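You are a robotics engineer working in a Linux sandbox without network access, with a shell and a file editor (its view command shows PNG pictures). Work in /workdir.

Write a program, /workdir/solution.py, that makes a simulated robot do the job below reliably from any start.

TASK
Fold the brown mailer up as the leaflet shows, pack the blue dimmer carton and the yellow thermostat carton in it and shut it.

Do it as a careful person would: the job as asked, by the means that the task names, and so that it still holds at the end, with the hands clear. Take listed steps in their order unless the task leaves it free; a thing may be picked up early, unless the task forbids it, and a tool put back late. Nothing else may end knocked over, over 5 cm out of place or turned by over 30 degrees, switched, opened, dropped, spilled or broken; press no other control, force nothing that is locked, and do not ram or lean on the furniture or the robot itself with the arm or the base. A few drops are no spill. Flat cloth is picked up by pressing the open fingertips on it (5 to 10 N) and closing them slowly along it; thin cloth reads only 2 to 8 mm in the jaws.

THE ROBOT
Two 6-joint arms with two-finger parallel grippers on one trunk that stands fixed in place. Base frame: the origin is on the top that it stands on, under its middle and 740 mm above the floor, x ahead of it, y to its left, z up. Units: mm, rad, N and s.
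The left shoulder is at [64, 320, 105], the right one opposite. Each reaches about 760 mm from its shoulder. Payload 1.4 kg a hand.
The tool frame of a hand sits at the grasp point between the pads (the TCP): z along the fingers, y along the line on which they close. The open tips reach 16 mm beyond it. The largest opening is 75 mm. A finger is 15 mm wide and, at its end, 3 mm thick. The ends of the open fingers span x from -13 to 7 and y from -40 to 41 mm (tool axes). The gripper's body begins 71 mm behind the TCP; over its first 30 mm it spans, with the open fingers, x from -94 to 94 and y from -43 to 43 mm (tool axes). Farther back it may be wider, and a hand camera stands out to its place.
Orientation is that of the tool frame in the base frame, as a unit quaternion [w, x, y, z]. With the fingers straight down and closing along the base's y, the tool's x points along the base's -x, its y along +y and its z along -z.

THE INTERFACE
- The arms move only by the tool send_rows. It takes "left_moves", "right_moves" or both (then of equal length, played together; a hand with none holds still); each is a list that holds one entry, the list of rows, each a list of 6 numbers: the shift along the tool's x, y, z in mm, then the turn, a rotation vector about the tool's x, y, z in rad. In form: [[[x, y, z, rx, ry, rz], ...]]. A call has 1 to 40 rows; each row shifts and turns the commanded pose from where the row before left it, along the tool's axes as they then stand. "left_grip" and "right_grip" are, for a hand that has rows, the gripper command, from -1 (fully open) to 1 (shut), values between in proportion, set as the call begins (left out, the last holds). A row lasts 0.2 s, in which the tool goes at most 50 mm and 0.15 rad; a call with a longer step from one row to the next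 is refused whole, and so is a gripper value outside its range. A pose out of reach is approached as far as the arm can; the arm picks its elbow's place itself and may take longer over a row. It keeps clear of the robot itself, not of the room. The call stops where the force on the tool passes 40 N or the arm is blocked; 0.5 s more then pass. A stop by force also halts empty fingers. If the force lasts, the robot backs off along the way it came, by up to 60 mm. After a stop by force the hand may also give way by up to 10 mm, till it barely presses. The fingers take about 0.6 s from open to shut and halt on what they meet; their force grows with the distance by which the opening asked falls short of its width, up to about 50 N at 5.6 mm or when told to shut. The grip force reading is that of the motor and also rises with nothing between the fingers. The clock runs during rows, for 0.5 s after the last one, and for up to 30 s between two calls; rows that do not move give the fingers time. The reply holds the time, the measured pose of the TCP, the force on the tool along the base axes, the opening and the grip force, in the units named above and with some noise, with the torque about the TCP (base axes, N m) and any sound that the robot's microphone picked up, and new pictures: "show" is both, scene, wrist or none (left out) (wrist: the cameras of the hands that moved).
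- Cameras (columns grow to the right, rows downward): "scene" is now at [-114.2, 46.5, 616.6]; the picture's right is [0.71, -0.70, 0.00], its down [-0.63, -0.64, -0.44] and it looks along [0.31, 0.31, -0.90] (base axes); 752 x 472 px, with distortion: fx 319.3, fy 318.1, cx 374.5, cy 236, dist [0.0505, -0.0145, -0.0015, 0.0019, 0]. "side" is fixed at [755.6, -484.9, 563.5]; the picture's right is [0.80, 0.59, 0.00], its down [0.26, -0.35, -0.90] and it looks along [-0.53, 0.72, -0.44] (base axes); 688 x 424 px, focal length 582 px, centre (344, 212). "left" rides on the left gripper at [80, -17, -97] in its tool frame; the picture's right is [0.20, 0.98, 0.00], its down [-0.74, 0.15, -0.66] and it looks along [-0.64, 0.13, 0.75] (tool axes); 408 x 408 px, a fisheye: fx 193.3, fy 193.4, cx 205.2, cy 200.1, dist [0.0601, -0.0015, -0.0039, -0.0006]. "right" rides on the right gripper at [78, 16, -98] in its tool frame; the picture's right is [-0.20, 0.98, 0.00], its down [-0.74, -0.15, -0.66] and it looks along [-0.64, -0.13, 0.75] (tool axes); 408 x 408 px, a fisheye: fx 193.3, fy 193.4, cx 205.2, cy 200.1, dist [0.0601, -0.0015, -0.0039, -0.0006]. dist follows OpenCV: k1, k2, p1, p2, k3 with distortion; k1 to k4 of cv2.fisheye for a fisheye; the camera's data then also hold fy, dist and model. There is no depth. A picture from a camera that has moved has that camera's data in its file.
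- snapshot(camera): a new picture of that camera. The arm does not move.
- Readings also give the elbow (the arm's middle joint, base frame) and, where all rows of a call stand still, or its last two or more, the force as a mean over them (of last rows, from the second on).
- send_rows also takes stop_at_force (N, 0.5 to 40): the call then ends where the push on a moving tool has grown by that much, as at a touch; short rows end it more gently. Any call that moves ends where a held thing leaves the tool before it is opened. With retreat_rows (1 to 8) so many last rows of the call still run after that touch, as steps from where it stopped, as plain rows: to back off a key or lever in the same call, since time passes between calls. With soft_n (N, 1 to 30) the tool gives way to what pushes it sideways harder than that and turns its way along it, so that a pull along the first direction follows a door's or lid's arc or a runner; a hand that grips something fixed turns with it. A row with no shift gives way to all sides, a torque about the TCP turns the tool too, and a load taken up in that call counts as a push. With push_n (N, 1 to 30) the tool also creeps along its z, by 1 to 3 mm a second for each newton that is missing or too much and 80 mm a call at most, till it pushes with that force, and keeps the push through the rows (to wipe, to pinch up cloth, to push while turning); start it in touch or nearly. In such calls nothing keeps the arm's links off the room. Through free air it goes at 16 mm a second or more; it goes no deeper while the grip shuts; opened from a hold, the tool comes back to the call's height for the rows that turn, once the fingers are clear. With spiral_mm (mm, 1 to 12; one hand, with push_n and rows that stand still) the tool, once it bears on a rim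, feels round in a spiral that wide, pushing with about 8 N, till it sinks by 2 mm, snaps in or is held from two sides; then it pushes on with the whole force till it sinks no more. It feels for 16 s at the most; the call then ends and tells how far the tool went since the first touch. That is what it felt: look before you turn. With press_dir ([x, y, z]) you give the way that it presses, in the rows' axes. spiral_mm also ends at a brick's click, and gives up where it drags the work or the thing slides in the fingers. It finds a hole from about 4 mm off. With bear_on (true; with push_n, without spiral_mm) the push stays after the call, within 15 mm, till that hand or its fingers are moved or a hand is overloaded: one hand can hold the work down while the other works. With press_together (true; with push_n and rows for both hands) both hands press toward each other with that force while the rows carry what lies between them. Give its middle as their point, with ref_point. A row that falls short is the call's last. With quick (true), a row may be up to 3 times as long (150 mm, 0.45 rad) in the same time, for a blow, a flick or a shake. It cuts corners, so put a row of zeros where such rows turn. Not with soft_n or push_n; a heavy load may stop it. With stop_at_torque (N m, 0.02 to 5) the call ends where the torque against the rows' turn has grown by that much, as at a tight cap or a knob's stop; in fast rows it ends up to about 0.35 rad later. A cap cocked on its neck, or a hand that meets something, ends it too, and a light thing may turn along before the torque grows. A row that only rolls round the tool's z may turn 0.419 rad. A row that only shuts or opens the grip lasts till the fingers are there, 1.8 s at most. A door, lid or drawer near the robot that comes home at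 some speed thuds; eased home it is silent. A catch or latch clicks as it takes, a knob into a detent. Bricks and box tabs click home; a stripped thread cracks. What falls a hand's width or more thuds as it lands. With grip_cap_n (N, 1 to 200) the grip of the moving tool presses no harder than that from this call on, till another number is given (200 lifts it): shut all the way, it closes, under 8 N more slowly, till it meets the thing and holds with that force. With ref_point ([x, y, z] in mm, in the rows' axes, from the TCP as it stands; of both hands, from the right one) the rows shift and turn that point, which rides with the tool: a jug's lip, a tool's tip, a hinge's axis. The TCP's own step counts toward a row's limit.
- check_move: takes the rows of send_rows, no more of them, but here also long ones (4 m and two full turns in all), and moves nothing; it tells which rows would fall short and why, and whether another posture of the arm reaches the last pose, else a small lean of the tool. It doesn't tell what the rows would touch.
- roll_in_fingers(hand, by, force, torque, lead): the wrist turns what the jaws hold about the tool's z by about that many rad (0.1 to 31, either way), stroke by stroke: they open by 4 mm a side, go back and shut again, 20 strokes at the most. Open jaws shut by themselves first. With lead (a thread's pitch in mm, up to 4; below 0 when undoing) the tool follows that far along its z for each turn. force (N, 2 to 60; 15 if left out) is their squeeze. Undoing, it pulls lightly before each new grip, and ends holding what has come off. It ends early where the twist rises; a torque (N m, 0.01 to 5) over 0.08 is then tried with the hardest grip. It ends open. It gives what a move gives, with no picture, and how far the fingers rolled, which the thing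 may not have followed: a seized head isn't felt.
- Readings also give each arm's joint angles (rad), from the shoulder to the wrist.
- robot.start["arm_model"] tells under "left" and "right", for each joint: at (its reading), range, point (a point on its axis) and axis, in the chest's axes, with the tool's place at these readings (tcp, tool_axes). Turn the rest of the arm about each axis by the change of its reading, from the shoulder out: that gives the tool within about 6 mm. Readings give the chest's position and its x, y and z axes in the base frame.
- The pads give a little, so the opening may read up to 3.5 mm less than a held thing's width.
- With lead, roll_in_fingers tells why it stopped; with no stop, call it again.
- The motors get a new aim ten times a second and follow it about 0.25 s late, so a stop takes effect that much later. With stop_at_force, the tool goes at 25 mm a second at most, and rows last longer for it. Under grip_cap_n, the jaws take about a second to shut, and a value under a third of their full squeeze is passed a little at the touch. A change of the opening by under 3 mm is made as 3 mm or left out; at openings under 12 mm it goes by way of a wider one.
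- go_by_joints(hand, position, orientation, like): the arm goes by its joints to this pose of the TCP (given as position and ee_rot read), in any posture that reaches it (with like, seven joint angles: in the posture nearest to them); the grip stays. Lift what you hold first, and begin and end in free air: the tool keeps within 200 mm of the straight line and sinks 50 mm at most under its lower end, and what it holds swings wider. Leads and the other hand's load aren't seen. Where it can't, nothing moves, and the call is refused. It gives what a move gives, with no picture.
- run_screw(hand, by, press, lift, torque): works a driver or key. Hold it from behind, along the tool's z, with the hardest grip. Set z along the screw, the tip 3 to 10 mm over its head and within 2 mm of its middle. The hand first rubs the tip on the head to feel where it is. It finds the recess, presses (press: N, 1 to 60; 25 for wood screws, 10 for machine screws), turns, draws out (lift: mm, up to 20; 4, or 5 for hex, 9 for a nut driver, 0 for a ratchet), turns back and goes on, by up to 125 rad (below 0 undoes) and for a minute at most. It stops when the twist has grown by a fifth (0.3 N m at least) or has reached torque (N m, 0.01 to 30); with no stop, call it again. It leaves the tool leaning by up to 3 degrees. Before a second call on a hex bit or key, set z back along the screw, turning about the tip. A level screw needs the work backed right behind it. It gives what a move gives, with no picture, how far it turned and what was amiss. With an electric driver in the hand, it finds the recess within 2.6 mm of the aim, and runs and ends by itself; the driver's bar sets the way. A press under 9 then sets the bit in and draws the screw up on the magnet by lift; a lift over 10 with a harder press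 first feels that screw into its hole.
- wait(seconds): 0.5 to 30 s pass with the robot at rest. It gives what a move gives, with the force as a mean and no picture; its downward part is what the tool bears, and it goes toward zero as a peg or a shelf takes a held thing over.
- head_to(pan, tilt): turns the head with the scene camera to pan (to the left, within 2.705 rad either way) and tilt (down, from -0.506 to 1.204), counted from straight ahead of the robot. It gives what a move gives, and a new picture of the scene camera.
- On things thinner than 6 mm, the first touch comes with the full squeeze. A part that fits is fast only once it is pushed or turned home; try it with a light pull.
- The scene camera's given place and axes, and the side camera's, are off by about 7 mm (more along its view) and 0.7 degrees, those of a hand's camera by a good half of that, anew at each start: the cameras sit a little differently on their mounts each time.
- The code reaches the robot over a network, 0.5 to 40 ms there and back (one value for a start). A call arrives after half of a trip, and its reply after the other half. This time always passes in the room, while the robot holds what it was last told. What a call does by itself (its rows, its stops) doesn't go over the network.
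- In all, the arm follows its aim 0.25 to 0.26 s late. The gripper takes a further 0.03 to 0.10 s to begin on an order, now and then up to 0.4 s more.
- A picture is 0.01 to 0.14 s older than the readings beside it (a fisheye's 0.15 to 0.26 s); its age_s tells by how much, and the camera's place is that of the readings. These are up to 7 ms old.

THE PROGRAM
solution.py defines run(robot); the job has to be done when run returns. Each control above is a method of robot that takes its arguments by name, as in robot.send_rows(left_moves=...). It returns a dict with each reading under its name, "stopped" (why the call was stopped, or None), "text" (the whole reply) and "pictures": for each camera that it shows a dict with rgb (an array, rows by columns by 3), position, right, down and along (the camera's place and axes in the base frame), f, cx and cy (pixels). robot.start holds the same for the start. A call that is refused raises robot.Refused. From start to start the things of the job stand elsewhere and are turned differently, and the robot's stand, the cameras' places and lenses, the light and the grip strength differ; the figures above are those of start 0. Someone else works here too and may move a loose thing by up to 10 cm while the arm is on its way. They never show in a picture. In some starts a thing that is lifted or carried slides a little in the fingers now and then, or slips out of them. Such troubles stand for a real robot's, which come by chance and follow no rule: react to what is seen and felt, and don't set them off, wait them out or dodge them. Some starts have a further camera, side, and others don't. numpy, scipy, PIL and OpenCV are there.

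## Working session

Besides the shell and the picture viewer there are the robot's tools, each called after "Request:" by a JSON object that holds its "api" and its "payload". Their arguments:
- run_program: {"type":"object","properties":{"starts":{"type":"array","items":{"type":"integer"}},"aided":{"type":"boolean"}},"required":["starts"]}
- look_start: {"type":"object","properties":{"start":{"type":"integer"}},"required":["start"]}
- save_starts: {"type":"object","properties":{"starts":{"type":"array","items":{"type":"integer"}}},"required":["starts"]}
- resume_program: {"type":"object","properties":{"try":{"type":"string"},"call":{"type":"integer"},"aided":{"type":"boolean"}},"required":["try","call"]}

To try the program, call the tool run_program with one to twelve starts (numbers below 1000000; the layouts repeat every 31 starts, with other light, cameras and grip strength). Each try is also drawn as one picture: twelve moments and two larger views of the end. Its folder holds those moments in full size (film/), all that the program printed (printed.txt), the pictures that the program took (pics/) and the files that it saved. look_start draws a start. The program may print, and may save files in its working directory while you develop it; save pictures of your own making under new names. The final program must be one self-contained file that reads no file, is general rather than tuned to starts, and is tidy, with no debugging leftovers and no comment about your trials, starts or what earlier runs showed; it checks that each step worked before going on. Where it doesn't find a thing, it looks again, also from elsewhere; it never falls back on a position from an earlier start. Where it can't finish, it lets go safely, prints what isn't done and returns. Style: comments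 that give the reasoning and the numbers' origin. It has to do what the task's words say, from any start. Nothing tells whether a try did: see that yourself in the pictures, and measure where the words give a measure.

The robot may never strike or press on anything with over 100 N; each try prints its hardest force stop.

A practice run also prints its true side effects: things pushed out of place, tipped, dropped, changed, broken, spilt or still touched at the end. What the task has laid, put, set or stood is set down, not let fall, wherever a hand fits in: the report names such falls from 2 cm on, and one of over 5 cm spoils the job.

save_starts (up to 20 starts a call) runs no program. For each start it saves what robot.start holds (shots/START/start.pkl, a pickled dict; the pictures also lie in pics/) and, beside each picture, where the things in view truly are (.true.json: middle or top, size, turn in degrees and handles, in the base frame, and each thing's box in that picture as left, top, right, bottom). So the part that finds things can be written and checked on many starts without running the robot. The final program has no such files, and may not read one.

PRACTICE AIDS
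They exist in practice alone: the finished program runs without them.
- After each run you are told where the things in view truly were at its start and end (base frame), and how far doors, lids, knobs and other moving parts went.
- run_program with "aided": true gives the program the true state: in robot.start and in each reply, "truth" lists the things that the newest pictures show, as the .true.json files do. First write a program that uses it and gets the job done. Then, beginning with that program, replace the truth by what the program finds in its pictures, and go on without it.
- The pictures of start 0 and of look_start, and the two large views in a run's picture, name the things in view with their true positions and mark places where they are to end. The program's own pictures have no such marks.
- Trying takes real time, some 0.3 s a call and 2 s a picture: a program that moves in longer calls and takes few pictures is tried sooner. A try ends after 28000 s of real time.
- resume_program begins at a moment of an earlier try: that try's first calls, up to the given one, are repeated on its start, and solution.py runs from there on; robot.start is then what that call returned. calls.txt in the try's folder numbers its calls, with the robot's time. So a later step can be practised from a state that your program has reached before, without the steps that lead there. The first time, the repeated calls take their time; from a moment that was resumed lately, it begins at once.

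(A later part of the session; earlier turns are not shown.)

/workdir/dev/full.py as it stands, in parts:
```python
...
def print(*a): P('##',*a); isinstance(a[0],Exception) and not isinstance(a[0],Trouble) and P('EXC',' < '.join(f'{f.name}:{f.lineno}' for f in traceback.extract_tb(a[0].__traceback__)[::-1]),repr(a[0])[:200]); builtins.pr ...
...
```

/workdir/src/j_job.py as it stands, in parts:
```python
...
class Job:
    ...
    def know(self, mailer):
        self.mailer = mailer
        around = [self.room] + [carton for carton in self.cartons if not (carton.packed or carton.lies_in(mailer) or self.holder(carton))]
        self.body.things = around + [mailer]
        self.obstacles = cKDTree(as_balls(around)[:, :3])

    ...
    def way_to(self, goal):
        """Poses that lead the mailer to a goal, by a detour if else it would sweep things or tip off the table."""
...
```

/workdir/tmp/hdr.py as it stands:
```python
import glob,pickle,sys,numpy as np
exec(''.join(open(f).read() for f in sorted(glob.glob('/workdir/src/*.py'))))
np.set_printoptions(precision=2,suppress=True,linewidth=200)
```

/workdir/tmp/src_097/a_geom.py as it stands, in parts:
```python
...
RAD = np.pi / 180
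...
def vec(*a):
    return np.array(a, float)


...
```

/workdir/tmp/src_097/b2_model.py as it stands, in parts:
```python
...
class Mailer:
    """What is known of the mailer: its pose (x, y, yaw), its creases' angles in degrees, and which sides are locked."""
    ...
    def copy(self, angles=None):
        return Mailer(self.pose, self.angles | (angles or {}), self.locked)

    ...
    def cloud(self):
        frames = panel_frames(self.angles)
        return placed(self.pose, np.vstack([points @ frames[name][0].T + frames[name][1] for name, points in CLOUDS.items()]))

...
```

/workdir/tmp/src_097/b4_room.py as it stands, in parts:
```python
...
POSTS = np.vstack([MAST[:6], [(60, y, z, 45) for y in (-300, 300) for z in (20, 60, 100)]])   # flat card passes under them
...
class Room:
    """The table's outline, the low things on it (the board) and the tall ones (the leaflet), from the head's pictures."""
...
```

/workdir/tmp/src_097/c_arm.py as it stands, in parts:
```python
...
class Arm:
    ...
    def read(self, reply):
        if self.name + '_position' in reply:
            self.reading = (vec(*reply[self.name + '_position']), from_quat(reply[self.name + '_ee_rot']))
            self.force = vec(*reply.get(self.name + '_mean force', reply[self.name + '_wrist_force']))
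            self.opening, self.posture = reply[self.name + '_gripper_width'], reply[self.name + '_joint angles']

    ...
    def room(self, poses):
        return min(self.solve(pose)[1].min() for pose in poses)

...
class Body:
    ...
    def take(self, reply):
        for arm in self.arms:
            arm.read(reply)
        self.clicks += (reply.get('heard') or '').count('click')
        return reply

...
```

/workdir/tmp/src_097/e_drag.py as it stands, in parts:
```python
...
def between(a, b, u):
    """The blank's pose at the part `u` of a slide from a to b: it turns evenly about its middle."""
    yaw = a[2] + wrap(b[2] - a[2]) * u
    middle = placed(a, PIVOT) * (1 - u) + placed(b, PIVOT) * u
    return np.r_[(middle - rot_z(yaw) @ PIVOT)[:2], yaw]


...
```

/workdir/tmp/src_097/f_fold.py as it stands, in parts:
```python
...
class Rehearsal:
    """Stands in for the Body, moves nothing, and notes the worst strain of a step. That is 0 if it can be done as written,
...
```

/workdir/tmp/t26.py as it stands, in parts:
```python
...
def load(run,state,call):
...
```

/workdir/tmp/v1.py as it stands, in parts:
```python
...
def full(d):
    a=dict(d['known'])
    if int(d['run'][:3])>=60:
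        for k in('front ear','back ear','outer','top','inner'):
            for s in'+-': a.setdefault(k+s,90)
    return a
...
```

View /workdir/runs/097_start139/film.png

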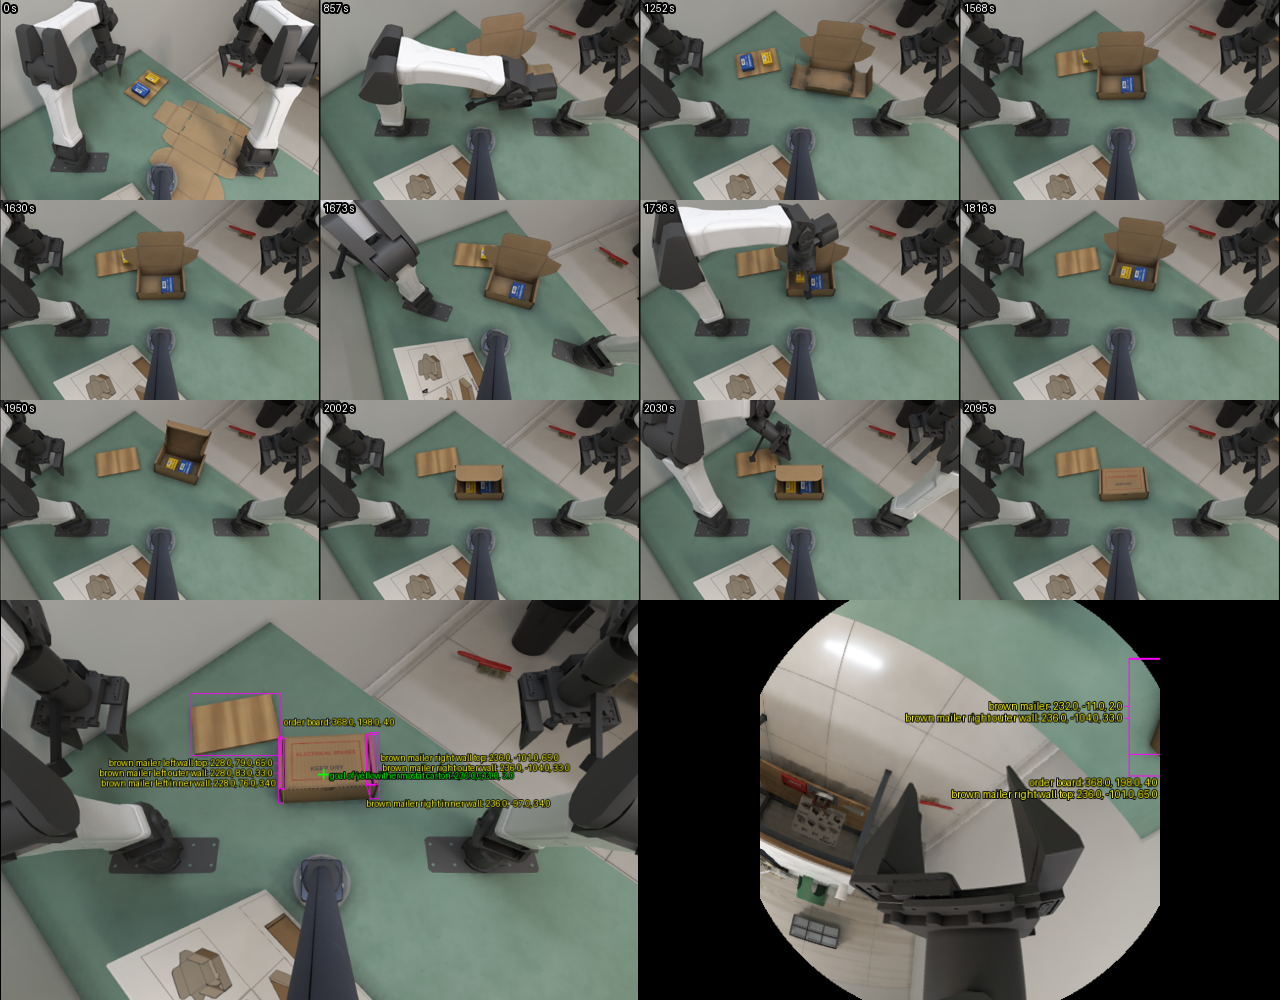

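```bash
cd /workdir && python3 - <<'E'
import pickle
L=pickle.load(open('runs/097_start139/log.pkl','rb'))
last=None
for e in L:
    T={t['name']:t for t in (e['reply'].get('truth') or [])}
    b=T.get('order board'); m=T.get('brown mailer')
    if b:
        k=(b['centre'][:2],b['yaw'])
        if last is None or abs(k[0][0]-last[0][0])+abs(k[0][1]-last[0][1])>3: print(e['n'],e['tag'],k,m and (m['centre'][:2],m['yaw']))
        last=k
E
cut -c1-150 runs/097_start139/out.txt | grep -v "^   [0-9]* t[0-9]* seen\|^survey\|^[0-9]*       " | head -70
```

```text
0  ([420.0, 79.0], -125.0) ([178.0, -177.0], 59.0)
162 raise the front wall ([350.0, 191.0], -162.0) ([204.0, -82.0], -100.0)
205 fold the left ears in ([360.0, 197.0], -165.0) ([225.0, 17.0], -91.0)
581 pack the blue dimmer carton ([369.0, 198.0], -167.0) ([247.0, -2.0], -80.0)
wall 08:05:01
   plan raise the back wall: here inf -> [ 285. -135.  176.] 1.44 cpu12
57 t120 seen [ 281. -141.] 156 d0.000 s0.94 e[2.4 0.4] 0.4 
   plan raise the back wall: here 1.39 cpu27
== 93 t190 raise the back wall #1
130 t290 seen [ 282. -135.] 176 d0.000 s1.00 e[3.6 0.8] 0.5 f30 b89 be+-34 be--24(-35)
   plan raise the front wall: here 1.04 -> [ 210. -135.  196.] 0.65 cpu36
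## the hands cannot slide the blank
131 t300 seen [ 282. -135.] 175 d0.000 s1.00 e[3.9 0.7] 0.5 f30 b89 be+-35 be--23(-35)
## the hands cannot slide the blank
132 t308 seen [ 282. -135.] 175 d0.000 s1.00 e[3.8 0.5] 0.5 f29 b90 be+-34 be--24(-35)
## the hands cannot slide the blank
133 t316 seen [ 282. -135.] 175 d0.000 s1.00 e[3.7 0.5] 0.5 f29 b90 be+-34 be--24(-35)
## the hands cannot slide the blank
134 t325 seen [ 282. -135.] 175 d0.000 s1.00 e[4.  0.5] 0.5 f30 b90 be+-35 be--26(-35)
== 134 t325 raise the front wall #1
154 t389 seen [ 282. -137.] 174 d0.001 s1.00 e[2.9 0.2] 0.3 f82 b90 be+-35 be--25(-35)
   plan fold the left ears in: here inf -> [ 205.  -80. -100.] 0.76 cpu75
163 t424 seen [208. -83.] -100 d0.006 s0.98 e[ 3.6 -0.6] 0.2 f79 b89 be+-35 be--36
== 163 t424 fold the left ears in #1
197 t496 seen [210. -83.] -100 d0.005 s0.97 e[ 5.9 -0.2] 0.4 f65 b84 be+-33 fe-85 be-85
   plan fold the right ears in: here inf -> [235.  20. -90.] 0.46 cpu91
206 t523 seen [229.  18.] -91 d0.036 s0.80 e[3.8 0.6] 0.1 f64 b84 l-7 be+-34 fe-87 be--15(84)
209 t533 seen [229.  18.] -91 d0.036 s0.80 e[3.9 0.7] 0.1 f64 b85 l-10 t7 be+-34 fe-86 be--14
212 t552 seen [229.  18.] -91 d0.036 s0.80 e[4.3 0.7] 0.1 f64 b86(80) l-10(0) t7(-1) be+-34 t+7(0) fe-85 be--14(84)
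== 212 t552 fold the right ears in #1
245 t627 seen [232.  17.] -91 d0.031 s0.81 e[6.1 0.3] 0.3 f63 b80 l-12 t8 fe+84 be+79 fe-85 be--12(84) o--7(0) t-9(-0) i-10(-0) w-6(-1)
248 t639 seen [232.  17.] -91 d0.032 s0.81 e[5.9 0.3] 0.4 f63 b80 l-13 t10 fe+84 be+79 t+7(0) fe-85 be--12(84) o--8(0) t-13(-0) i-20(-0)
251 t659 seen [232.  17.] -91 d0.032 s0.81 e[5.8 0.4] 0.4 f63 b80(72) l-13(0) t9(-1) fe+84 be+79 t+9(0) fe-85 be--12(84) t-14(-0) i-24(-0) w-7(-1)
   plan fold the left ears in: here inf -> [265. -40. -70.] 0.59 cpu158
261 t694 seen [263. -43.] -70 d0.001 s0.84 e[ 3.8 -0.2] -0.5 f64 b75 t7 fe+84 be+82 fe-82 be-97
== 261 t694 fold the left ears in #2
270 t723 seen [263. -43.] -70 d0.001 s0.84 e[4. 1.] -0.4 f64 b75 fe+83 be+81 fe-81 be-98
   plan crease the left side wall: here inf -> [ 265. -100.  -80.] 0.79 cpu176
279 t754 seen [264. -99.] -80 d0.000 s0.95 e[3.5 0.4] 0.1 f64 b75 fe+85 be+81 fe-83 be-95
== 279 t754 crease the left side wall #1
317 t842 seen [263. -99.] -80 d0.000 s0.94 e[ 3.5 -0.4] 0.5 f65 b73 fe+86 be+82 fe-81 be-94 o-23 t-45(72) i-39(18)
   plan crease the right side wall: here inf -> [250. -20. -80.] 0.51 cpu191
326 t871 seen [252. -20.] -79 d0.009 s0.83 e[ 2.8 -1.2] 0.7 f65 b73 fe+86 be+83 fe-82 be-84 o-25(16) t-46(72) i-36(18)
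== 326 t871 crease the right side wall #1
364 t961 seen [251. -21.] -79 d0.010 s0.82 e[ 0.9 -0.6] 0.7 f68 b74 fe+85 be+82 o+20(16) t+43(66) i+40(17) fe-81 be-84 o-26(16) t-46(72) i-34(18)
   plan right the long walls: here 0.90 -> [235.   0. -90.] 0.45 cpu205
373 t986 seen [236.   1.] -90 d0.011 s0.81 e[1.2 0.4] 0.5 f68 b74 fe+85 be+80 o+23(16) t+39(66) i+40(17) fe-81 be-82 o-31(16) t-46(72) i-47(18)
== 373 t986 right the long walls #1
387 t1031 seen [239.   2.] -89 d0.024 s0.77 e[4.4 0.6] -0.2 f79 b88 fe+84 be+81 o+7 t+44(66) i+44(17) fe-0(82) be--7(84) o-25(9) t-38(72) i-35(18)
   plan fold the left ears in: here inf -> [ 280. -120. -100.] 0.69 cpu222
396 t1062 seen [ 281. -120.] -99 d0.000 s0.99 e[ 4.8 -0. ] 0.5 f76 b87 fe+87(82) be+83 o+6 t+46(66) i+43(17) be-84 o-11 t-52 i-43(18)
405 t1090 seen [ 239. -100.] -100 d0.001 s0.97 e[ 4.5 -0.2] 0.3 f74 b87 fe+87(82) be+82 o+8 t+48(66) i+40(17) be-85 o-8 t-51 i-45(18)
== 405 t1090 fold the left ears in #3
  !! call 422 fold the left ears in: stopped in row 4 (right hand): the force on the tool passed its limit at 40 N (the readings are from after the st
## stopped in row 4 (right hand): the force on the tool passed its limit at 40 N (the readings are from after the stop); the commanded pose is now the
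433 t1146 seen [ 270. -149.] -118 d0.007 s1.00 e[10.2 -3.9] -0.1 f57(81) b85(79) fe+87(82) be+85(79) o+-5(12) t+53(66) i+49(17) be-82 t-55 i-54
   plan right the long walls: here inf -> [235.   0. -90.] 0.45 cpu245
442 t1177 seen [234.  -2.] -90 d0.011 s0.80 e[1.6 0.6] -0.0 f77 b81 l-6 fe+81 be+78 o+17(12) t+43(66) i+39(17) fe-5(83) be-81 o-33(15) t-44(72) i-44(1
== 442 t1177 right the long walls #2
456 t1221 seen [236.  -2.] -90 d0.020 s0.78 e[3.5 0.8] 0.1 f79 b89 fe+84 be+80 o+10 t+43(66) i+42(17) fe-0(82) be--23 o-30(9) t-36(72) i-34(18)
   plan fold the left ears in: here inf -> [ 265. -120. -100.] 0.69 cpu262
465 t1252 seen [ 267. -121.] -99 d0.000 s0.99 e[ 4.9 -0.5] 0.9 f76 b87 fe+88(82) be+83 o+4(10) t+44(66) i+47(17) be-83 o-11 t-54 i-36(18)
== 465 t1252 fold the left ears in #4
489 t1307 seen [ 286. -139.] -117 d0.005 s1.00 e[ 4.9 -0.4] -0.3 f78 b84 fe+88(82) be+83 o+9 t+46(66) i+43(17) fe-81 be-85 t-51 i-47
   plan roll the left side wall over: here 1.85 -> [ 265. -120.  -90.] 0.62 cpu277
498 t1335 seen [ 270. -121.] -90 d0.000 s0.98 e[ 4.  -0.1] 0.4 f75 b83 fe+86 be+81 o+6(12) t+51(66) i+40(17) fe-81 be-83 o-13 t-56 i-32(18)
== 498 t1335 roll the left side wall over #1
  ~~ call 524 roll the left side wall over: heard: click, click
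534 t1415 seen [ 278. -133.] -89 d0.000 s0.99 e[ 4.8 -0.2] -0.1 f87 b90 fe+88(83) be+84(80) o+7(12) t+52(66) i+36(17) L[-1]
   plan roll the right side wall over: here 1.49 -> [250.   0. -80.] 0.50 cpu289
543 t1439 seen [251.  -4.] -80 d0.015 s0.75 e[4.4 0.6] -0.1 f86 b90 fe+85 be+82 o+9 t+44(66) i+44(17) w--13(-1) L[-1]
== 543 t1439 roll the right side wall over #1
  ~~ call 565 roll the right side wall over: heard: click, click
575 t1507 seen [251.  -1.] -80 d0.022 s0.72 e[4.2 1.1] 0.2 f89 b90 w--11(-1) L[-1, 1]
```

```bash
cd /workdir && cat tmp/t26.py | head -40; cat tmp/t20.py; ls runs/097_start139/*.pkl; cat src/b4_room.py
```

```text
exec(open('/workdir/tmp/hdr.py').read())
import time
def load(run,state,call):
    S=pickle.load(open(f'runs/{run}/state{state}.pkl','rb')); L=pickle.load(open(f'runs/{run}/log.pkl','rb'))
    class R: start=L[0]['reply']
    b=Body(R); b.note=lambda *a:None
    for e in L[:call+1]: b.take(e['reply'])
    for a in b.arms: a.command,a.offset,a.mount=L[call]['cmd'][a.name]
    m=Mailer((0,0,0)); vars(m).update(S['m']); r=Room.__new__(Room); vars(r).update(S['room']); b.things=[r,m]
    b.send=lambda track,*a:print('sent',[len(t) for t in track.values()])
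    return b,m
b,m=load('096_start143',485,488)
for TUCK in (62,74):
    hand=hand_at(b,m,1)
    def wedge(lid, tuck, radius, push=0, above=0, lag=0):
        front, rear = on_lid('tuck', 5, 236.2 + radius, 0, lid=lid, tuck=tuck)[0], on_lid('lid', 5, 201, 0, lid=lid)[0]
        R = rot([np.arctan2(*(rear - front)[:0:-1]), 0, 0]) @ tool(45, 180, 0)
        return ((front + rear) / 2 - 6 * R[:, 0] - above * R[:, 2] + lag, R, vec(0, push, 0)), np.linalg.norm(front - rear)
    (p,R,_),w=wedge(m.angles['lid'],TUCK,47,above=30); pose=hand.pose(p,R); q,lean=b.right.nearest(pose)
    print(pose[0],q,lean,b.right.joint_room(q),gap_between(b.right.balls(q,75),as_balls([m])),gap_between(b.right.balls(q,75),b.left.balls()))
    t=time.time()
    try: hand.reach(p,R,w)
    except Trouble as e: print(e)
    print(time.time()-t)
b,m=load('096_start139',81,139); m.pose=vec(256,-213,175*RAD); m.angles.update(back=85,front=10)
for pl in PARKS[:3]:
    t=time.time()
    try: b.travel(b.right,parked(b.right,*pl),75)
    except Trouble as e: print(e)
    print(time.time()-t)
b,m=load('096_start143',485,488); TUCK=62; hand=hand_at(b,m,1)
(p,R,_),w=wedge(m.angles['lid'],TUCK,47,above=30); point,R=hand.pose(p,R); arm=b.right
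for cap in (9,.1):
  lean=np.zeros(3)
  for _ in range(8):
    q, room = arm.solve((point, rot(lean) @ R)); print(cap,q,round(room,3),lean)
    if room > .02 or np.linalg.norm(lean) > MOST_LEAN: break
    slope = vec(*(arm.solve((point, rot(lean + e) @ R))[1] - room for e in np.eye(3) * .01)) / .01
    st=slope * (.03 - room) / (slope @ slope + 1e-3); lean+=st*min(1,cap/np.linalg.norm(st))
import sys,pickle,glob,os; sys.path.insert(0,'/workdir'); os.chdir('/workdir/tmp')
from solution import *
import builtins; print=builtins.print
st=pickle.load(open('../shots/0/start.pkl','rb')); A={n:Arm(n,st) for n in('left','right')}; ims=[]; rooms={}
for d in sorted(glob.glob(f'../runs/{sys.argv[1]}')):
    fs=sorted(glob.glob(d+'/state*.pkl'))
    if not fs: continue
    s=pickle.load(open(fs[0],'rb')); L=pickle.load(open(d+'/log.pkl','rb')); H=[]; M=None
    for e in L[:60]:
        for a in A.values(): a.read(e['reply'])
        for t in e['reply'].get('truth') or []:
            if t['name']=='brown mailer' and M is None: M=vec(*t['centre'][:2],t['yaw']*RAD)
        if e['name']=='head_to':
            for a in A.values(): a.offset=e['cmd'][a.name][1]
            v=View(e['reply']['pictures']['scene'],np.vstack([a.balls() for a in A.values()]+[MAST,FEET])); v.R,v.t=remounted(v.given,s['head']); H.append((e['args']['pan'],v))
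    V=[v for i,(p,_) in enumerate(H) if p==1.0 for _,v in H[i:i+3]][:6]
    R=Room(V,[Mailer(M)]); R1=Room(V[:3],[Mailer(M)]); n=int(d.split('start')[1]); rooms[n%31]=vars(R)
    im=np.full((300,280,3),255,np.uint8); px=lambda p:(int(140-p[1]/7),int(160-p[0]/7))
    cv2.polylines(im,[np.array([px(p) for p in R.outline])],True,(0,160,0))
    for p in R1.points[R1.points[:,2]==480]: cv2.circle(im,px(p),2,(255,200,0),-1)
    for p in R.points: cv2.circle(im,px(p),0,(0,0,255) if p[2]>280 else (150,150,150),-1)
    for y in(300,-300): cv2.circle(im,px((60,y)),4,(0,0,0),-1)
    cv2.putText(im,f'{n} L{n%31} {len(R.points)}',(2,12),0,.4,(0,0,0)); ims.append(im)
while len(ims)%6: ims.append(ims[0]*0)
cv2.imwrite('a.png',np.vstack([np.hstack(ims[i:i+6]) for i in range(0,len(ims),6)]))
old=pickle.load(open('rooms.pkl','rb')) if os.path.exists('rooms.pkl') else {}
pickle.dump({**old,**rooms},open('rooms.pkl','wb'))
runs/097_start139/log.pkl
runs/097_start139/state134.pkl
runs/097_start139/state163.pkl
runs/097_start139/state212.pkl
runs/097_start139/state261.pkl
runs/097_start139/state279.pkl
runs/097_start139/state326.pkl
runs/097_start139/state373.pkl
runs/097_start139/state405.pkl
runs/097_start139/state442.pkl
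runs/097_start139/state465.pkl
runs/097_start139/state498.pkl
runs/097_start139/state543.pkl
runs/097_start139/state575.pkl
runs/097_start139/state603.pkl
runs/097_start139/state634.pkl
runs/097_start139/state674.pkl
runs/097_start139/state702.pkl
runs/097_start139/state726.pkl
runs/097_start139/state778.pkl
runs/097_start139/state791.pkl
runs/097_start139/state808.pkl
runs/097_start139/state93.pkl


# ------------------------------------------------------------------ the table and what else stands on it

MAST = np.c_[np.linspace((25, 0, 0), (-181, 0, 612), 24), np.full(24, 32)]                 # as balls
FEET = vec((25, 0, 0, 48), *((60, y + dy, 0, 55) for y in (-300, 300) for dy in (-70, 0, 70)))   # the mast's and the arms' plates
POSTS = np.vstack([MAST[:6], [(60, y, z, 45) for y in (-300, 300) for z in (20, 60, 100)]])   # flat card passes under them
WORK = vec(300, 0, 0)                    # where both hands can work on the box


def patches(mask, least):
    """The connected parts of a mask that have at least so many cells."""
    _, labels, stats, _ = cv2.connectedComponentsWithStats(np.uint8(mask))
    return [labels == k for k in np.argsort(-stats[1:, 4]) + 1 if stats[k, 4] >= least]


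def columns(points, heights):
    return np.array([(x, y, z) for x, y, _ in points for z in heights]).reshape(-1, 3)


class Room:
    """The table's outline, the low things on it (the board) and the tall ones (the leaflet), from the head's pictures."""

    def __init__(self, views, blanks):
        plans = [Plan(view, vec([-500, -950, 0], [-500, 950, 0], [850, -950, 0], [850, 950, 0]), 0, 7) for view in views]
        plan, green = plans[0], np.any([p.green & p.seen for p in plans], 0)
        green = np.any(patches(~plan.filled(~green, 28), 150), 0)        # without thin things of a like colour, such as a rack's posts
        if not green.any():
            raise Trouble('the table cannot be seen')
        self.outline = cv2.boxPoints(cv2.minAreaRect(np.float32(plan.points[green][:, :2])))

        open_to = [p.seen & ~p.behind(view.balls) for p, view in zip(plans, views)]
        things = np.any(open_to, 0) & ~green & ~plan.grown(np.any([plan.draw(blank.pose, {}) for blank in blanks], 0), 7)
        things &= ~plan.grown(~plan.covered(self.area()), 14)
        coloured = np.any([free & ((p.warmth > .3) | p.blue) for p, free in zip(plans, open_to)], 0)
        low = plan.filled(~plan.filled(~(things & coloured), 7), 14)
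        tall = np.any([things & False] + patches(~plan.filled(~(things & ~low), 21), 300), 0)
        self.patches = [plan.points[patch] for patch in patches(low, 20)]
        points = [columns(patch[::2], (5,)) for patch in self.patches]
        # There is no depth, so the leaflet is taken to fill all that it hides. Its stand is 260 mm high and leans back by 30 degrees.
        for rim in cv2.findContours(np.uint8(tall), cv2.RETR_EXTERNAL, cv2.CHAIN_APPROX_NONE)[0]:
            foot = plan.place(rim[::3, 0])
            points += [foot + z * (UP + .5 * unit(foot.mean(0))) for z in range(0, 271, 30)]
        points = np.vstack(points + list(self.surroundings(plans, open_to, green)))
        self.points = points[np.hypot(points[:, 0] - 150, abs(points[:, 1]) - 200) < 700]

    def surroundings(self, plans, open_to, green):
        """Walls and furniture by the table's edges. There are none by a long edge that the robot works at, nor under its mast."""
        light = np.max([free * p.colour[..., 1] / np.median(p.colour[p.green & p.seen, 1]) for p, free in zip(plans, open_to)], 0)
        plan = plans[0]
        for a, b in zip(self.area(), np.roll(self.area(), 1, 0)):
            long, off = np.linalg.norm(b - a) > cv2.arcLength(self.outline, True) / 4, to_segment(plan.points, a, b)
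            if (to_segment(np.array([WORK, -100 * unit(WORK)]), a, b) > (220 * long, 80)).all():
                rim, farther = (light[green & (light > 0) & (abs(off - middle) < width)] for middle, width in ((16, 9), (90, 20)))
                if not len(rim) or np.median(rim) < .92 * np.median(farther):      # a wall takes a sixth of the light from the rim
                    yield columns(a + np.arange(-200, np.linalg.norm(b - a) + 200, 40)[:, None] * unit(b - a), range(0, 481, 40))
                else:                                                              # the floor is brighter than the top, a rack darker
                    for patch in patches((off < 60) & ~plan.covered(self.area()) & (light > 0) & (light < .7), 12):
                        yield columns(plan.points[patch][::8], range(0, 481, 40))

    def cloud(self):
        return self.points

    def area(self):
        return np.pad(self.outline, ((0, 0), (0, 1)))

    def support(self, points):
        """How far (mm) the least of the points lies within the table's edge."""
        return min(cv2.pointPolygonTest(self.outline, (float(x), float(y)), True) for x, y, _ in points)

    def on_board(self, point):
        return any(cv2.pointPolygonTest(cv2.convexHull(np.float32(patch[:, :2])), tuple(map(float, point[:2])), True) > 0
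                   for patch in self.patches)


def find_blank(views):
    """The flat blank, from the picture that shows it best."""
    found = []
    for view in views:
        blank = Mailer((200, 0, 0))
        Sighting(view, blank.cloud(), 420, 6).shift(blank, range(0, 360, 4))
        sighting = Sighting(view, blank.cloud(), 50, 2)
        sighting.refine(blank, {}, (4, 3, 2, 1.5))
        doubt, shown = sighting.doubt(blank)
        found.append((shown - 5 * doubt, blank))
    score, blank = max(found, key=lambda pair: pair[0])
    return blank if score > .4 else None


class Carton:
    """A carton: its size as it lies (across, along, high), its pose with Y along it, and the height that it lies at."""

    def __init__(self, colour, name, size, berth):
        self.colour, self.name, self.berth = colour, f'{colour} {name} carton', berth
        self.flat = self.size = vec(*size)
        self.pose, self.foot, self.grasp, self.packed = None, 0, None, False

    def cloud(self):
        box = np.mgrid[-.5:.5:4j, -.5:.5:5j, 0:1:2j].reshape(3, -1).T
        return np.zeros((0, 3)) if self.pose is None else placed(self.pose, box * self.size + self.foot * UP)

    def lies_in(self, mailer):
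        return self.pose is not None and (abs(within(mailer.pose, self.pose * (1, 1, 0))[:2]) < (68, 36)).all()

    def find(self, view, area, room, mailer):
        """Look for the carton within an area, and tell whether it was found."""
        front_wall = placed(mailer.pose, [on_panel(mailer.angles, 'front', x, y) for x, y in PANELS['front'][3]])
        plan = Plan(view, area, 0, 4, 20)
        for patch in patches(plan.filled(getattr(plan, self.colour), 12) & plan.covered(area), 35)[:3]:
            middle = plan.points[patch].mean(0)
            near = Plan(view, [middle], 90, 1, 20)
            # The print is white, and in places runs nearly from edge to edge.
            mask = near.covered(*(near.points[part] for part in patches(near.filled(getattr(near, self.colour), 8), 300)[:1]))
            known = near.seen & (mask | ~(near.behind(view.balls) | near.covered(front_wall)))
            foot = 3 if (abs(within(mailer.pose, middle)[:2]) < (93, 59)).all() else 8 * room.on_board(middle)
            fits = []
            for size in (self.flat, self.flat[::-1]):             # it may have been knocked on to its side
                corners = np.mgrid[-.5:.5:2j, -.5:.5:2j, 0:1:2j].reshape(3, -1).T * size + foot * UP

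                def wrong(x):
                    drawn = near.covered(placed((x[0], x[1], x[2] / 40), corners))
                    return ((drawn != mask) & known).sum() / drawn.sum() + .25 * (drawn & ~known).sum() / drawn.sum()

                x = min((vec(*middle[:2], yaw * 40) for yaw in np.arange(0, np.pi, .2)), key=wrong)
                fit = minimize(wrong, x, method='Nelder-Mead', options={'initial_simplex': x + np.eye(4, 3) * 8, 'xatol': .3})
                fits.append((fit.fun + .06 * len(fits), fit.x / (1, 1, 40), size))
            misfit, pose, size = min(fits, key=lambda fit: fit[0])
            if misfit < .3:
                self.pose, self.size, self.foot = pose, size, foot
                return True
        return False
```

```bash
cd /workdir && cat src/f_fold.py
```

```text
# ------------------------------------------------------------------ folding

SET = 25      # rows: held for 5 s, a crease comes to rest at 0.6 of the angle that it was bent to


class Rehearsal:
    """Stands in for the Body, moves nothing, and notes the worst strain of a step. That is 0 if it can be done as written,
    and 1 if a hand has to lean by 12 degrees, or if hand or card all but touch something or leave the table."""

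    rehearses = True

    def __init__(self, body, room, obstacles, limit):
        self.arms, self.other, self.room, self.obstacles, self.limit = body.arms, body.other, room, obstacles, limit
        self.strain, self.clicks, self.poses, self.places, self.openings = 0, 2, {}, {}, {}

    def suffer(self, strain):
        self.strain = max(self.strain, strain)
        if strain > self.limit:
            raise Trouble('no room')

    def gaps(self, points):
        return self.obstacles.query(points, distance_upper_bound=70)[0]

    def lay(self, mailer):
        """The mailer lies there, and the hands are away. The finished box is pressed on near its back wall,
        and work on its lid pushes it back by up to 25 mm."""
        cloud, self.places = mailer.cloud(), {}
        self.suffer((45 - self.room.support([placed(mailer.pose, (0, 62, 0)) if len(mailer.locked) == 2 else cloud.mean(0)])) / 40)
        self.suffer(2.2 - self.gaps(cloud).min() / 12)
        gaps = cdist(cloud, POSTS[:, :3]) - POSTS[:, 3]
        self.suffer(max(.35 - gaps[:, 0].min() / 80, 1.5 - gaps[cloud[:, 2] > 8].min(initial=99) / 12))

    def move(self, paths, grip=(), **_):
        self.openings.update(grip)
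        paths = {arm: poses if isinstance(poses, list) else [poses] for arm, poses in paths.items()}
        for poses in zip(*paths.values()):
            for arm, pose in zip(paths, poses):
                if -1 < pose[0][2] < 5:
                    self.suffer((30 - self.room.support([pose[0]])) / 25)
                last, self.poses[arm] = self.poses.get(arm, pose), pose
                if np.linalg.norm(pose[0] - last[0]) > 70:
                    self.suffer(arm.nearest(part_way(last, pose, .5))[1] / (12 * RAD))
                q, lean = arm.nearest(pose)
                self.suffer(lean / (12 * RAD))
                balls, self.places[arm] = arm.balls(q, self.openings.get(arm) or 0), arm_balls(q, arm.shoulder, self.openings.get(arm) or 0)
                if pose[0][2] > -8:                                       # a pose under the table only stands for a push
                    self.suffer(1 - (self.gaps(balls[:, :3]) - balls[:, 3]).min() / 20)
            if len(self.places) == 2:                                     # the robot refuses by where it reads its arms to be
                self.suffer((8 - gap_between(*self.places.values())) / 16)

    def travel(self, arm, pose, opening):
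        self.poses[arm] = pose
        self.move({arm: pose}, {arm: opening})

    def touch(self, poses, known=True):
        self.move(poses)

    def wait(self, seconds):
        pass

    def holds(self, arm, least=0):
        return True

    def where(self, arm, expected):
        return expected


class Hand:
    """One hand at the mailer. Steps are written in mailer axes; side = -1 mirrors them in X.
    A waypoint is (point, attitude) or (point, attitude, force). The point is that of the trailing fingertip.
    An attitude is (tilt, toward, camera, pitch): the first three as for tool(), and by the pitch the
    fingertips swing away from the camera's side. Where toward is None, or the attitude is given as the tool's axes,
    the point lies midway between the fingertips."""

    def __init__(self, body, arm, mailer, side):
        self.body, self.arm, self.mailer, self.side, self.opening = body, arm, mailer, side, 0

    def partner(self):
        return Hand(self.body, self.body.other(self.arm), self.mailer, self.side)

    def axes(self):
        return rot_z(self.mailer.pose[2]) @ np.diag([self.side, 1, 1])

    def pose(self, point, attitude, force=None):
        R = attitude
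        if isinstance(attitude, tuple):
            tilt, toward, camera, pitch = attitude
            R = tool(tilt, toward or 0, camera) @ rot([0, -pitch * RAD, 0])
            if toward is not None:
                point = point + R[:, 1] * np.sign(R[:2, 1] @ (cosd(toward), sind(toward))) * self.opening / 2
        pose = placed(self.mailer.pose, [0, 0, 0]) + self.axes() @ point, self.axes() @ R * (1, self.side, 1)
        return pose if force is None else self.arm.loaded(pose, self.axes() @ force)

    def miss(self, point, attitude):
        """From a waypoint to where the fingertips are, in mailer axes."""
        expected = self.pose(point, attitude)[0]
        return self.axes().T @ (self.body.where(self.arm, expected) - expected)

    def go(self, *waypoints, opening=None, **options):
        if opening is not None:
            self.opening, options['grip'] = opening, {self.arm: opening}
        self.body.move({self.arm: [self.pose(*w) for w in waypoints]}, **options)

    def follow(self, *waypoints, **options):
        """Go through waypoints one at a time, and make up at each for what the fingertips fell short by at the last:
        the creases' forces are known only roughly, and the arm is soft. One that is missed by far is tried once more."""
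        lag = np.zeros(3)
        for point, attitude, *force in waypoints:
            for _ in range(2):
                self.go((point + lag, attitude, *force), **options)
                miss = self.miss(point, attitude)
                lag -= .8 * miss
                lag *= min(1, 30 / (np.linalg.norm(lag) + 1e-9))
                if np.linalg.norm(miss) < 9:
                    break
        return lag

    def reach(self, point, attitude, opening=0):
        self.opening = opening or 0
        self.body.travel(self.arm, self.pose(point, attitude), opening)

    def touch(self, point, attitude, known=True):
        self.body.touch({self.arm: self.pose(point, attitude)}, known)

    def bear(self, point, attitude, force):
        """Set the fingertips on the card from right above and press on it."""
        self.go((point + 8 * UP, attitude), step=15, rest=0)
        self.go((point, attitude), (point, attitude, force), step=7)

    def grip(self, point, attitude, what):
        self.go((point, attitude), opening=0, rest=3)
        if not self.body.holds(self.arm):
            raise Trouble(f'the fingers missed the {what}')


def hand_at(body, mailer, side):
    """The hand that works on one side of the mailer, when its lid is away from the robot."""
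    return Hand(body, body.arms[side > 0], mailer, side)


class Crease:
    """A level crease, by one of its points and the way in which its panel lies when flat."""

    def __init__(self, point, away, height=MID):
        self.point, self.away = vec(*point, height), vec(*away, 0)

    def ray(self, angle):
        return self.away * cosd(angle) + UP * sind(angle)

    def at(self, angle, radius, outside=0):
        """A point of the panel when it is folded to `angle`, or a point so far off its outer side."""
        return self.point + self.ray(angle) * radius - self.ray(angle + 90) * outside

    def push(self, angle, radius, attitude, force=0, down=0):
        """The waypoint of a fingertip that pushes the panel to `angle`."""
        return self.at(angle, radius, 3), attitude, self.ray(angle + 90) * force - down * UP


def prise(hand, crease, length, angle, ways):
    """Lift a flap that lies flat by its bare edge, far enough to leave it standing a little open. No fingertip fits under
    the card, so it is pushed against the edge, over thrice as hard as it has to lift, and holds by friction.
    The ways (attitude, opening, push) are tried in turn."""
    def edge(a, push, lift, inward=0):
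        return crease.at(a, length + 2 - inward, .5), attitude, crease.ray(a + 90) * lift - crease.ray(a) * push

    before = crease.at(0, length + 14, .5)
    for attitude, opening, push in ways:
        if opening != hand.opening:
            hand.go((before + 25 * UP, attitude), opening=opening, rest=2)
        hand.touch(before, attitude)
        # It slides up to the edge while it bears on the table, so that it meets the edge at its very foot.
        hand.go((before, attitude, -4 * UP), edge(0, 4, -4, 8), edge(0, push, -4), step=8)
        hand.go(*(edge(a, push, 3) for a in np.linspace(0, angle, 4)[1:]), step=14)
        # Had it slipped off, the push would have carried the hand some 4 mm a newton past the edge.
        point, _, force = edge(angle, push, 3)
        ray = point + hand.miss(point, attitude) - crease.point
        held, short = np.linalg.norm(ray) > length - 2 * push, angle * RAD - np.arctan2(ray[2], ray @ crease.away)
        hand.body.note(f'prised {opening} {held}')
        if held and short > 4 * RAD:
            hand.go((point + crease.ray(angle + 90) * min(1.2 * short * length, 22), attitude, force), step=10)
        back = [edge(angle - 8, 0, 0)] if held else [(edge(min(angle + 15, 42), 0, 0)[0], attitude)]
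        hand.go(*back, (edge(angle - 8, 0, 0, -20 - opening / 2)[0], attitude), (before + (8 + opening / 2) * crease.away + 25 * UP, attitude),
                step=20)
        if held:
            return
    raise Trouble('a flap could not be lifted by its edge')


def take_edge(hand, crease, length, attitude, depth, what):
    """Grip a panel whose edge stands off the table. The wide jaws come down round the edge, which may stand up to 30 degrees
    high. The hand cannot lie flatter than 36 degrees, so one finger then goes under the edge and lifts the panel that far."""
    hand.opening = 72
    hand.go((crease.at(0, length + 17) + 60 * UP, attitude), rest=0)
    hand.go((crease.at(0, length + 14) + 50 * UP, attitude), (crease.at(0, length + 16) + 9 * UP, attitude), step=12, rest=0, opening=72)
    hand.go((crease.at(0, length - 16) + 9 * UP, attitude), step=10, rest=0, opening=50)
    hand.go(*((crease.at(a, length - 25), attitude) for a in (12, 24, 36)), (crease.at(36, length - depth), attitude), step=16)
    hand.body.note('under')
    hand.grip(crease.at(38, length - depth), attitude, what)


def press_over(wall, toward, pitch, tilts):
    """Waypoints that press a wall on to 155 degrees, from where it springs back to upright. From 140 degrees on its
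    ears bear on the side flaps, so that takes 30 N; the push is kept so steep that the mailer does not slide."""
    return [wall.push(a, 50, (tilt, toward, 0, pitch), force, down)
            for tilt, (a, force, down) in zip(tilts, ((135, 5, 4), (146, 12, 5), (155, 24, 4)))]


def lid_side(mailer):
    """The walls are raised with the lid to the robot's right (1) or to its left (-1)."""
    return 1 if np.cos(mailer.pose[2]) < 0 else -1


def raise_back_wall(body, mailer):
    """Stand the back wall up, and leave the front wall a little open."""
    side = lid_side(mailer)
    front, back = (Hand(body, arm, mailer, side) for arm in body.arms[::side])
    floor, front_wall, back_wall = Crease((-52, 59), (0, -1)), Crease((-52, -59), (0, -1)), Crease((-15, 59), (0, 1))

    # The back wall's crease is broken first, by lifting the floor. A crease is weaker once it has been bent;
    # lifted from the lid's end, the lid's own crease would give and the wall would never rise.
    on_wall, steep, upright = vec(-20, 92, 4), (15, -90, 0, 8), (4, 90, 0, 3)
    unbroken = mailer.angles['back'] < 28                             # else an earlier try has got farther
    tilt = mailer.angles['back' if unbroken else 'floor']
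    slope = tilt + mailer.angles['front']

    def gripped(angle, tilt=0, radius=30):
        return floor.at(tilt, 118) + front_wall.ray(angle) * radius, (90 - angle, 90, 0, 8)

    waiting = [(vec(0, 220, 150), (25, -90, 0, 15)), (vec(0, 310, 110), (40, -90, 0, 20))]
    back.reach(*((on_wall + 45 * UP, steep) if unbroken else waiting[1]))
    front.reach(*((floor.at(0, 210) + 45 * UP, upright) if slope < 12 else (gripped(slope, tilt, 95)[0], gripped(max(slope, 38))[1], 50)))
    if unbroken:
        back.bear(on_wall, steep, vec(0, -5, -26))
    if unbroken and slope < 12:                                       # the pad of an open finger holds best
        prise(front, floor, 180.3, 39, [((9, 90, 0, 3), opening, push) for opening, push in ((56, 11), (56, 14), (0, 13))])
    # That leaves the front wall's edge in the air. Gripped and brought down again, it holds the mailer.
    # If its own crease has been bent, the floor will not rise with its edge, and is lifted by that grip.
    stiff = unbroken and mailer.angles['front'] < 12
    if slope >= 38:
        front.go((gripped(slope, tilt)[0] - 25 * front_wall.ray(slope + 90), gripped(slope)[1]), step=15)
        front.grip(*gripped(slope, tilt), 'front wall')
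    elif stiff:
        take_edge(front, floor, 180.3, gripped(38)[1], 32, 'front wall')
    else:
        take_edge(front, Crease(floor.at(tilt, 118)[:2], (0, -1), floor.at(tilt, 118)[2]), 62.3, gripped(38)[1], 32, 'front wall')
    tilts = (38, 25, 12) if stiff else (14, 28, 42, 28, 14) if unbroken else (tilt * .66, tilt * .33)
    front.go(*(gripped(40, tilt) for tilt in (*tilts, 0)), (*gripped(40), -5 * UP), step=12)
    if unbroken:
        back.go((on_wall, steep), (on_wall + 60 * UP, steep), *waiting)
    front.go((*gripped(55), vec(0, 8, -20)), step=10)
    body.note('held')

    # The back wall has no free edge: swung up by the tuck, it leaves room under the lid to push the wall itself.
    chain, low = Crease((10, 59), (0, 1)), (52, -90, 0, 14)

    def swung(angle, radius):
        return chain.at(angle, radius), (min(90 - angle, 54), -90, 0, min(14 + angle / 2, 30))

    if mailer.angles['back'] < 30:
        take_edge(back, chain, 232.5, low, 45, 'tuck')
        back.go(*(swung(a, 187) for a in (50, 65, 80, 95, 80, 65, 50)), step=22, rest=0)
        back.go(swung(48, 186), opening=40, rest=2)
        back.go(swung(46, 265), (vec(10, 305, 110), (48, -90, 0, 25)))
    back.go((vec(5, 295, 50), low), (vec(0, 250, 35), low), (vec(-15, 130, 22), low), (vec(-15, 90, 42), low), back_wall.push(88, 52, low),
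            back_wall.push(105, 52, low, 4), opening=0, step=15)
    body.note('pushed')
    front.go((*gripped(35), vec(0, 10, -16)), step=10)                 # ducks under the lid
    back.go(back_wall.push(120, 51, (44, -90, 0, 14), 4, 2), *press_over(back_wall, -90, 14, (36, 30, 26)), step=7, rest=SET)
    body.note('pressed')
    back.go(*(back_wall.push(a, 50, (tilt, -90, 0, 14)) for a, tilt in ((140, 34), (120, 44), (100, 52))),
            (vec(-15, 110, 45), low), (vec(0, 215, 50), low), step=15)
    front.go(gripped(35), step=12, rest=0)
    front.go((front_wall.at(24, 34, 2), gripped(38)[1]), opening=40, rest=1)
    front.go((front_wall.at(28, 85), gripped(38)[1]), (vec(-30, -190, 55), (40, 90, 0, 8)))
    mailer.angles.update(floor=0, back=88, front=24)


def raise_front_wall(body, mailer):
    """Push the front wall over, from under its raised edge. The holder stands on the floor, before the lid."""
    side = lid_side(mailer)
    hand, holder = (Hand(body, arm, mailer, side) for arm in body.arms[::side])
    wall, low = Crease((-54, -59), (0, -1)), (46, 90, 0, 4)
    on_floor, steep = vec(61, 6, 4), (18, 180, 0, 18)
    hand.reach(wall.at(0, 95) + 35 * UP, low)
    holder.reach(on_floor + vec(10, 0, 70), steep)
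    holder.bear(on_floor, steep, vec(0, -3, -25))
    body.note('held')
    hand.go((wall.at(0, 76) + 11 * UP, low), (wall.at(0, 51) + 11 * UP, low), step=10, rest=0)
    # The push is led downward, which keeps the mailer from turning away, and near the edge, which leaves it room to.
    hand.follow(*(wall.push(a, radius, low, force, down) for a, radius, force, down in (
        (40, 52, 3, 0), (60, 53, 5, 1), (80, 54, 5, 2), (100, 54, 5, 2), (120, 55, 5, 2), (137, 55, 6, 1))), step=8)
    hand.go(wall.push(146, 55, (41, 90, 0, 4), 15, 2), wall.push(150, 55, (41, 90, 0, 4), 24, 2), step=8, rest=SET)
    body.note('pressed')
    hand.go(*(wall.push(a, 50, low) for a in (140, 120, 95)), (wall.at(50, 70), low), (wall.at(40, 120), (35, 90, 0, 8)), step=15)
    holder.go((on_floor, steep), (on_floor + vec(10, 0, 70), steep))
    mailer.angles['front'] = 88


def carry(body, mailer, way, arm, side, x):
    """Take the mailer by its standing front wall and slide it through the poses of a way."""
    hand, wall, angle = Hand(body, arm, mailer, side), Crease((x, -59), (0, -1)), min(mailer.angles['front'], 90)
    attitude = (90 - angle, 90, 0, 15)
    hand.reach(wall.at(angle, 90, 25), attitude, 50)
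    hand.go((wall.at(angle, 35, 25), attitude), step=15, rest=0)
    hand.grip(wall.at(angle, 35), attitude, 'front wall')
    path = []
    for mailer.pose in way:
        path.append(hand.pose(wall.at(angle, 35) + 2 * UP, attitude))
    body.move({hand.arm: path}, step=15)
    hand.go((wall.at(angle, 34, 20), attitude), opening=40, rest=2)
    hand.go((wall.at(angle, 90, 20), attitude))
```

```bash
cd /workdir && cat > tmp/t27.py <<'E'
exec(open('/workdir/tmp/hdr.py').read())
def job_at(run,state,call):
    S=pickle.load(open(f'runs/{run}/state{state}.pkl','rb')); L=pickle.load(open(f'runs/{run}/log.pkl','rb'))
    class R: start=L[0]['reply']
    j=Job(R); b=j.body; b.note=lambda *a:None; Rehearsal.note=lambda *a:None
    for e in L[:call+1]: b.take(e['reply'])
    for a in b.arms: a.command,a.offset,a.mount=L[call]['cmd'][a.name]
    m=Mailer((0,0,0)); vars(m).update(S['m']); r=Room.__new__(Room); vars(r).update(S['room']); j.room=r
    for c,v in zip(j.cartons,S['cartons']): vars(c).update(v)
    j.know(m); return j
def picture(j,poses,name='tmp/a.png'):
    im=np.full((700,800,3),255,np.uint8); px=lambda p:(int(400-p[1]*.8),int(560-p[0]*.8))
    cv2.polylines(im,[np.array([px(p) for p in j.room.outline])],True,(0,160,0))
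    for p in j.room.points: cv2.circle(im,px(p),1,(0,0,255) if p[2]>20 else (150,150,150),-1)
    for c in j.cartons:
        for p in c.cloud(): cv2.circle(im,px(p),2,(255,0,0),-1)
    for p in POSTS: cv2.circle(im,px(p),int(p[3]*.8),(0,0,0),1)
    for k,pose in enumerate(poses):
        m=j.mailer.copy(); m.pose=pose
        for p in m.cloud(): cv2.circle(im,px(p),2,[(0,128,255),(200,0,200),(128,128,0),(0,0,0)][k%4],-1 if p[2]>8 else 1)
    cv2.imwrite(name,im)
if __name__=='__main__':
    j=job_at('097_start139',134,154); j.mailer.angles['front']=82; j.mailer.pose=vec(282,-137,174*RAD); j.know(j.mailer)
    goal=vec(205,-80,-100*RAD); way=j.way_to(goal); print(way)
    picture(j,[j.mailer.pose,between(j.mailer.pose,goal,.5),goal])
E
python3 tmp/t27.py
```

```text
[array([ 265.  , -200.  ,    4.54]), array([205.  , -80.  ,  -1.75])]
```

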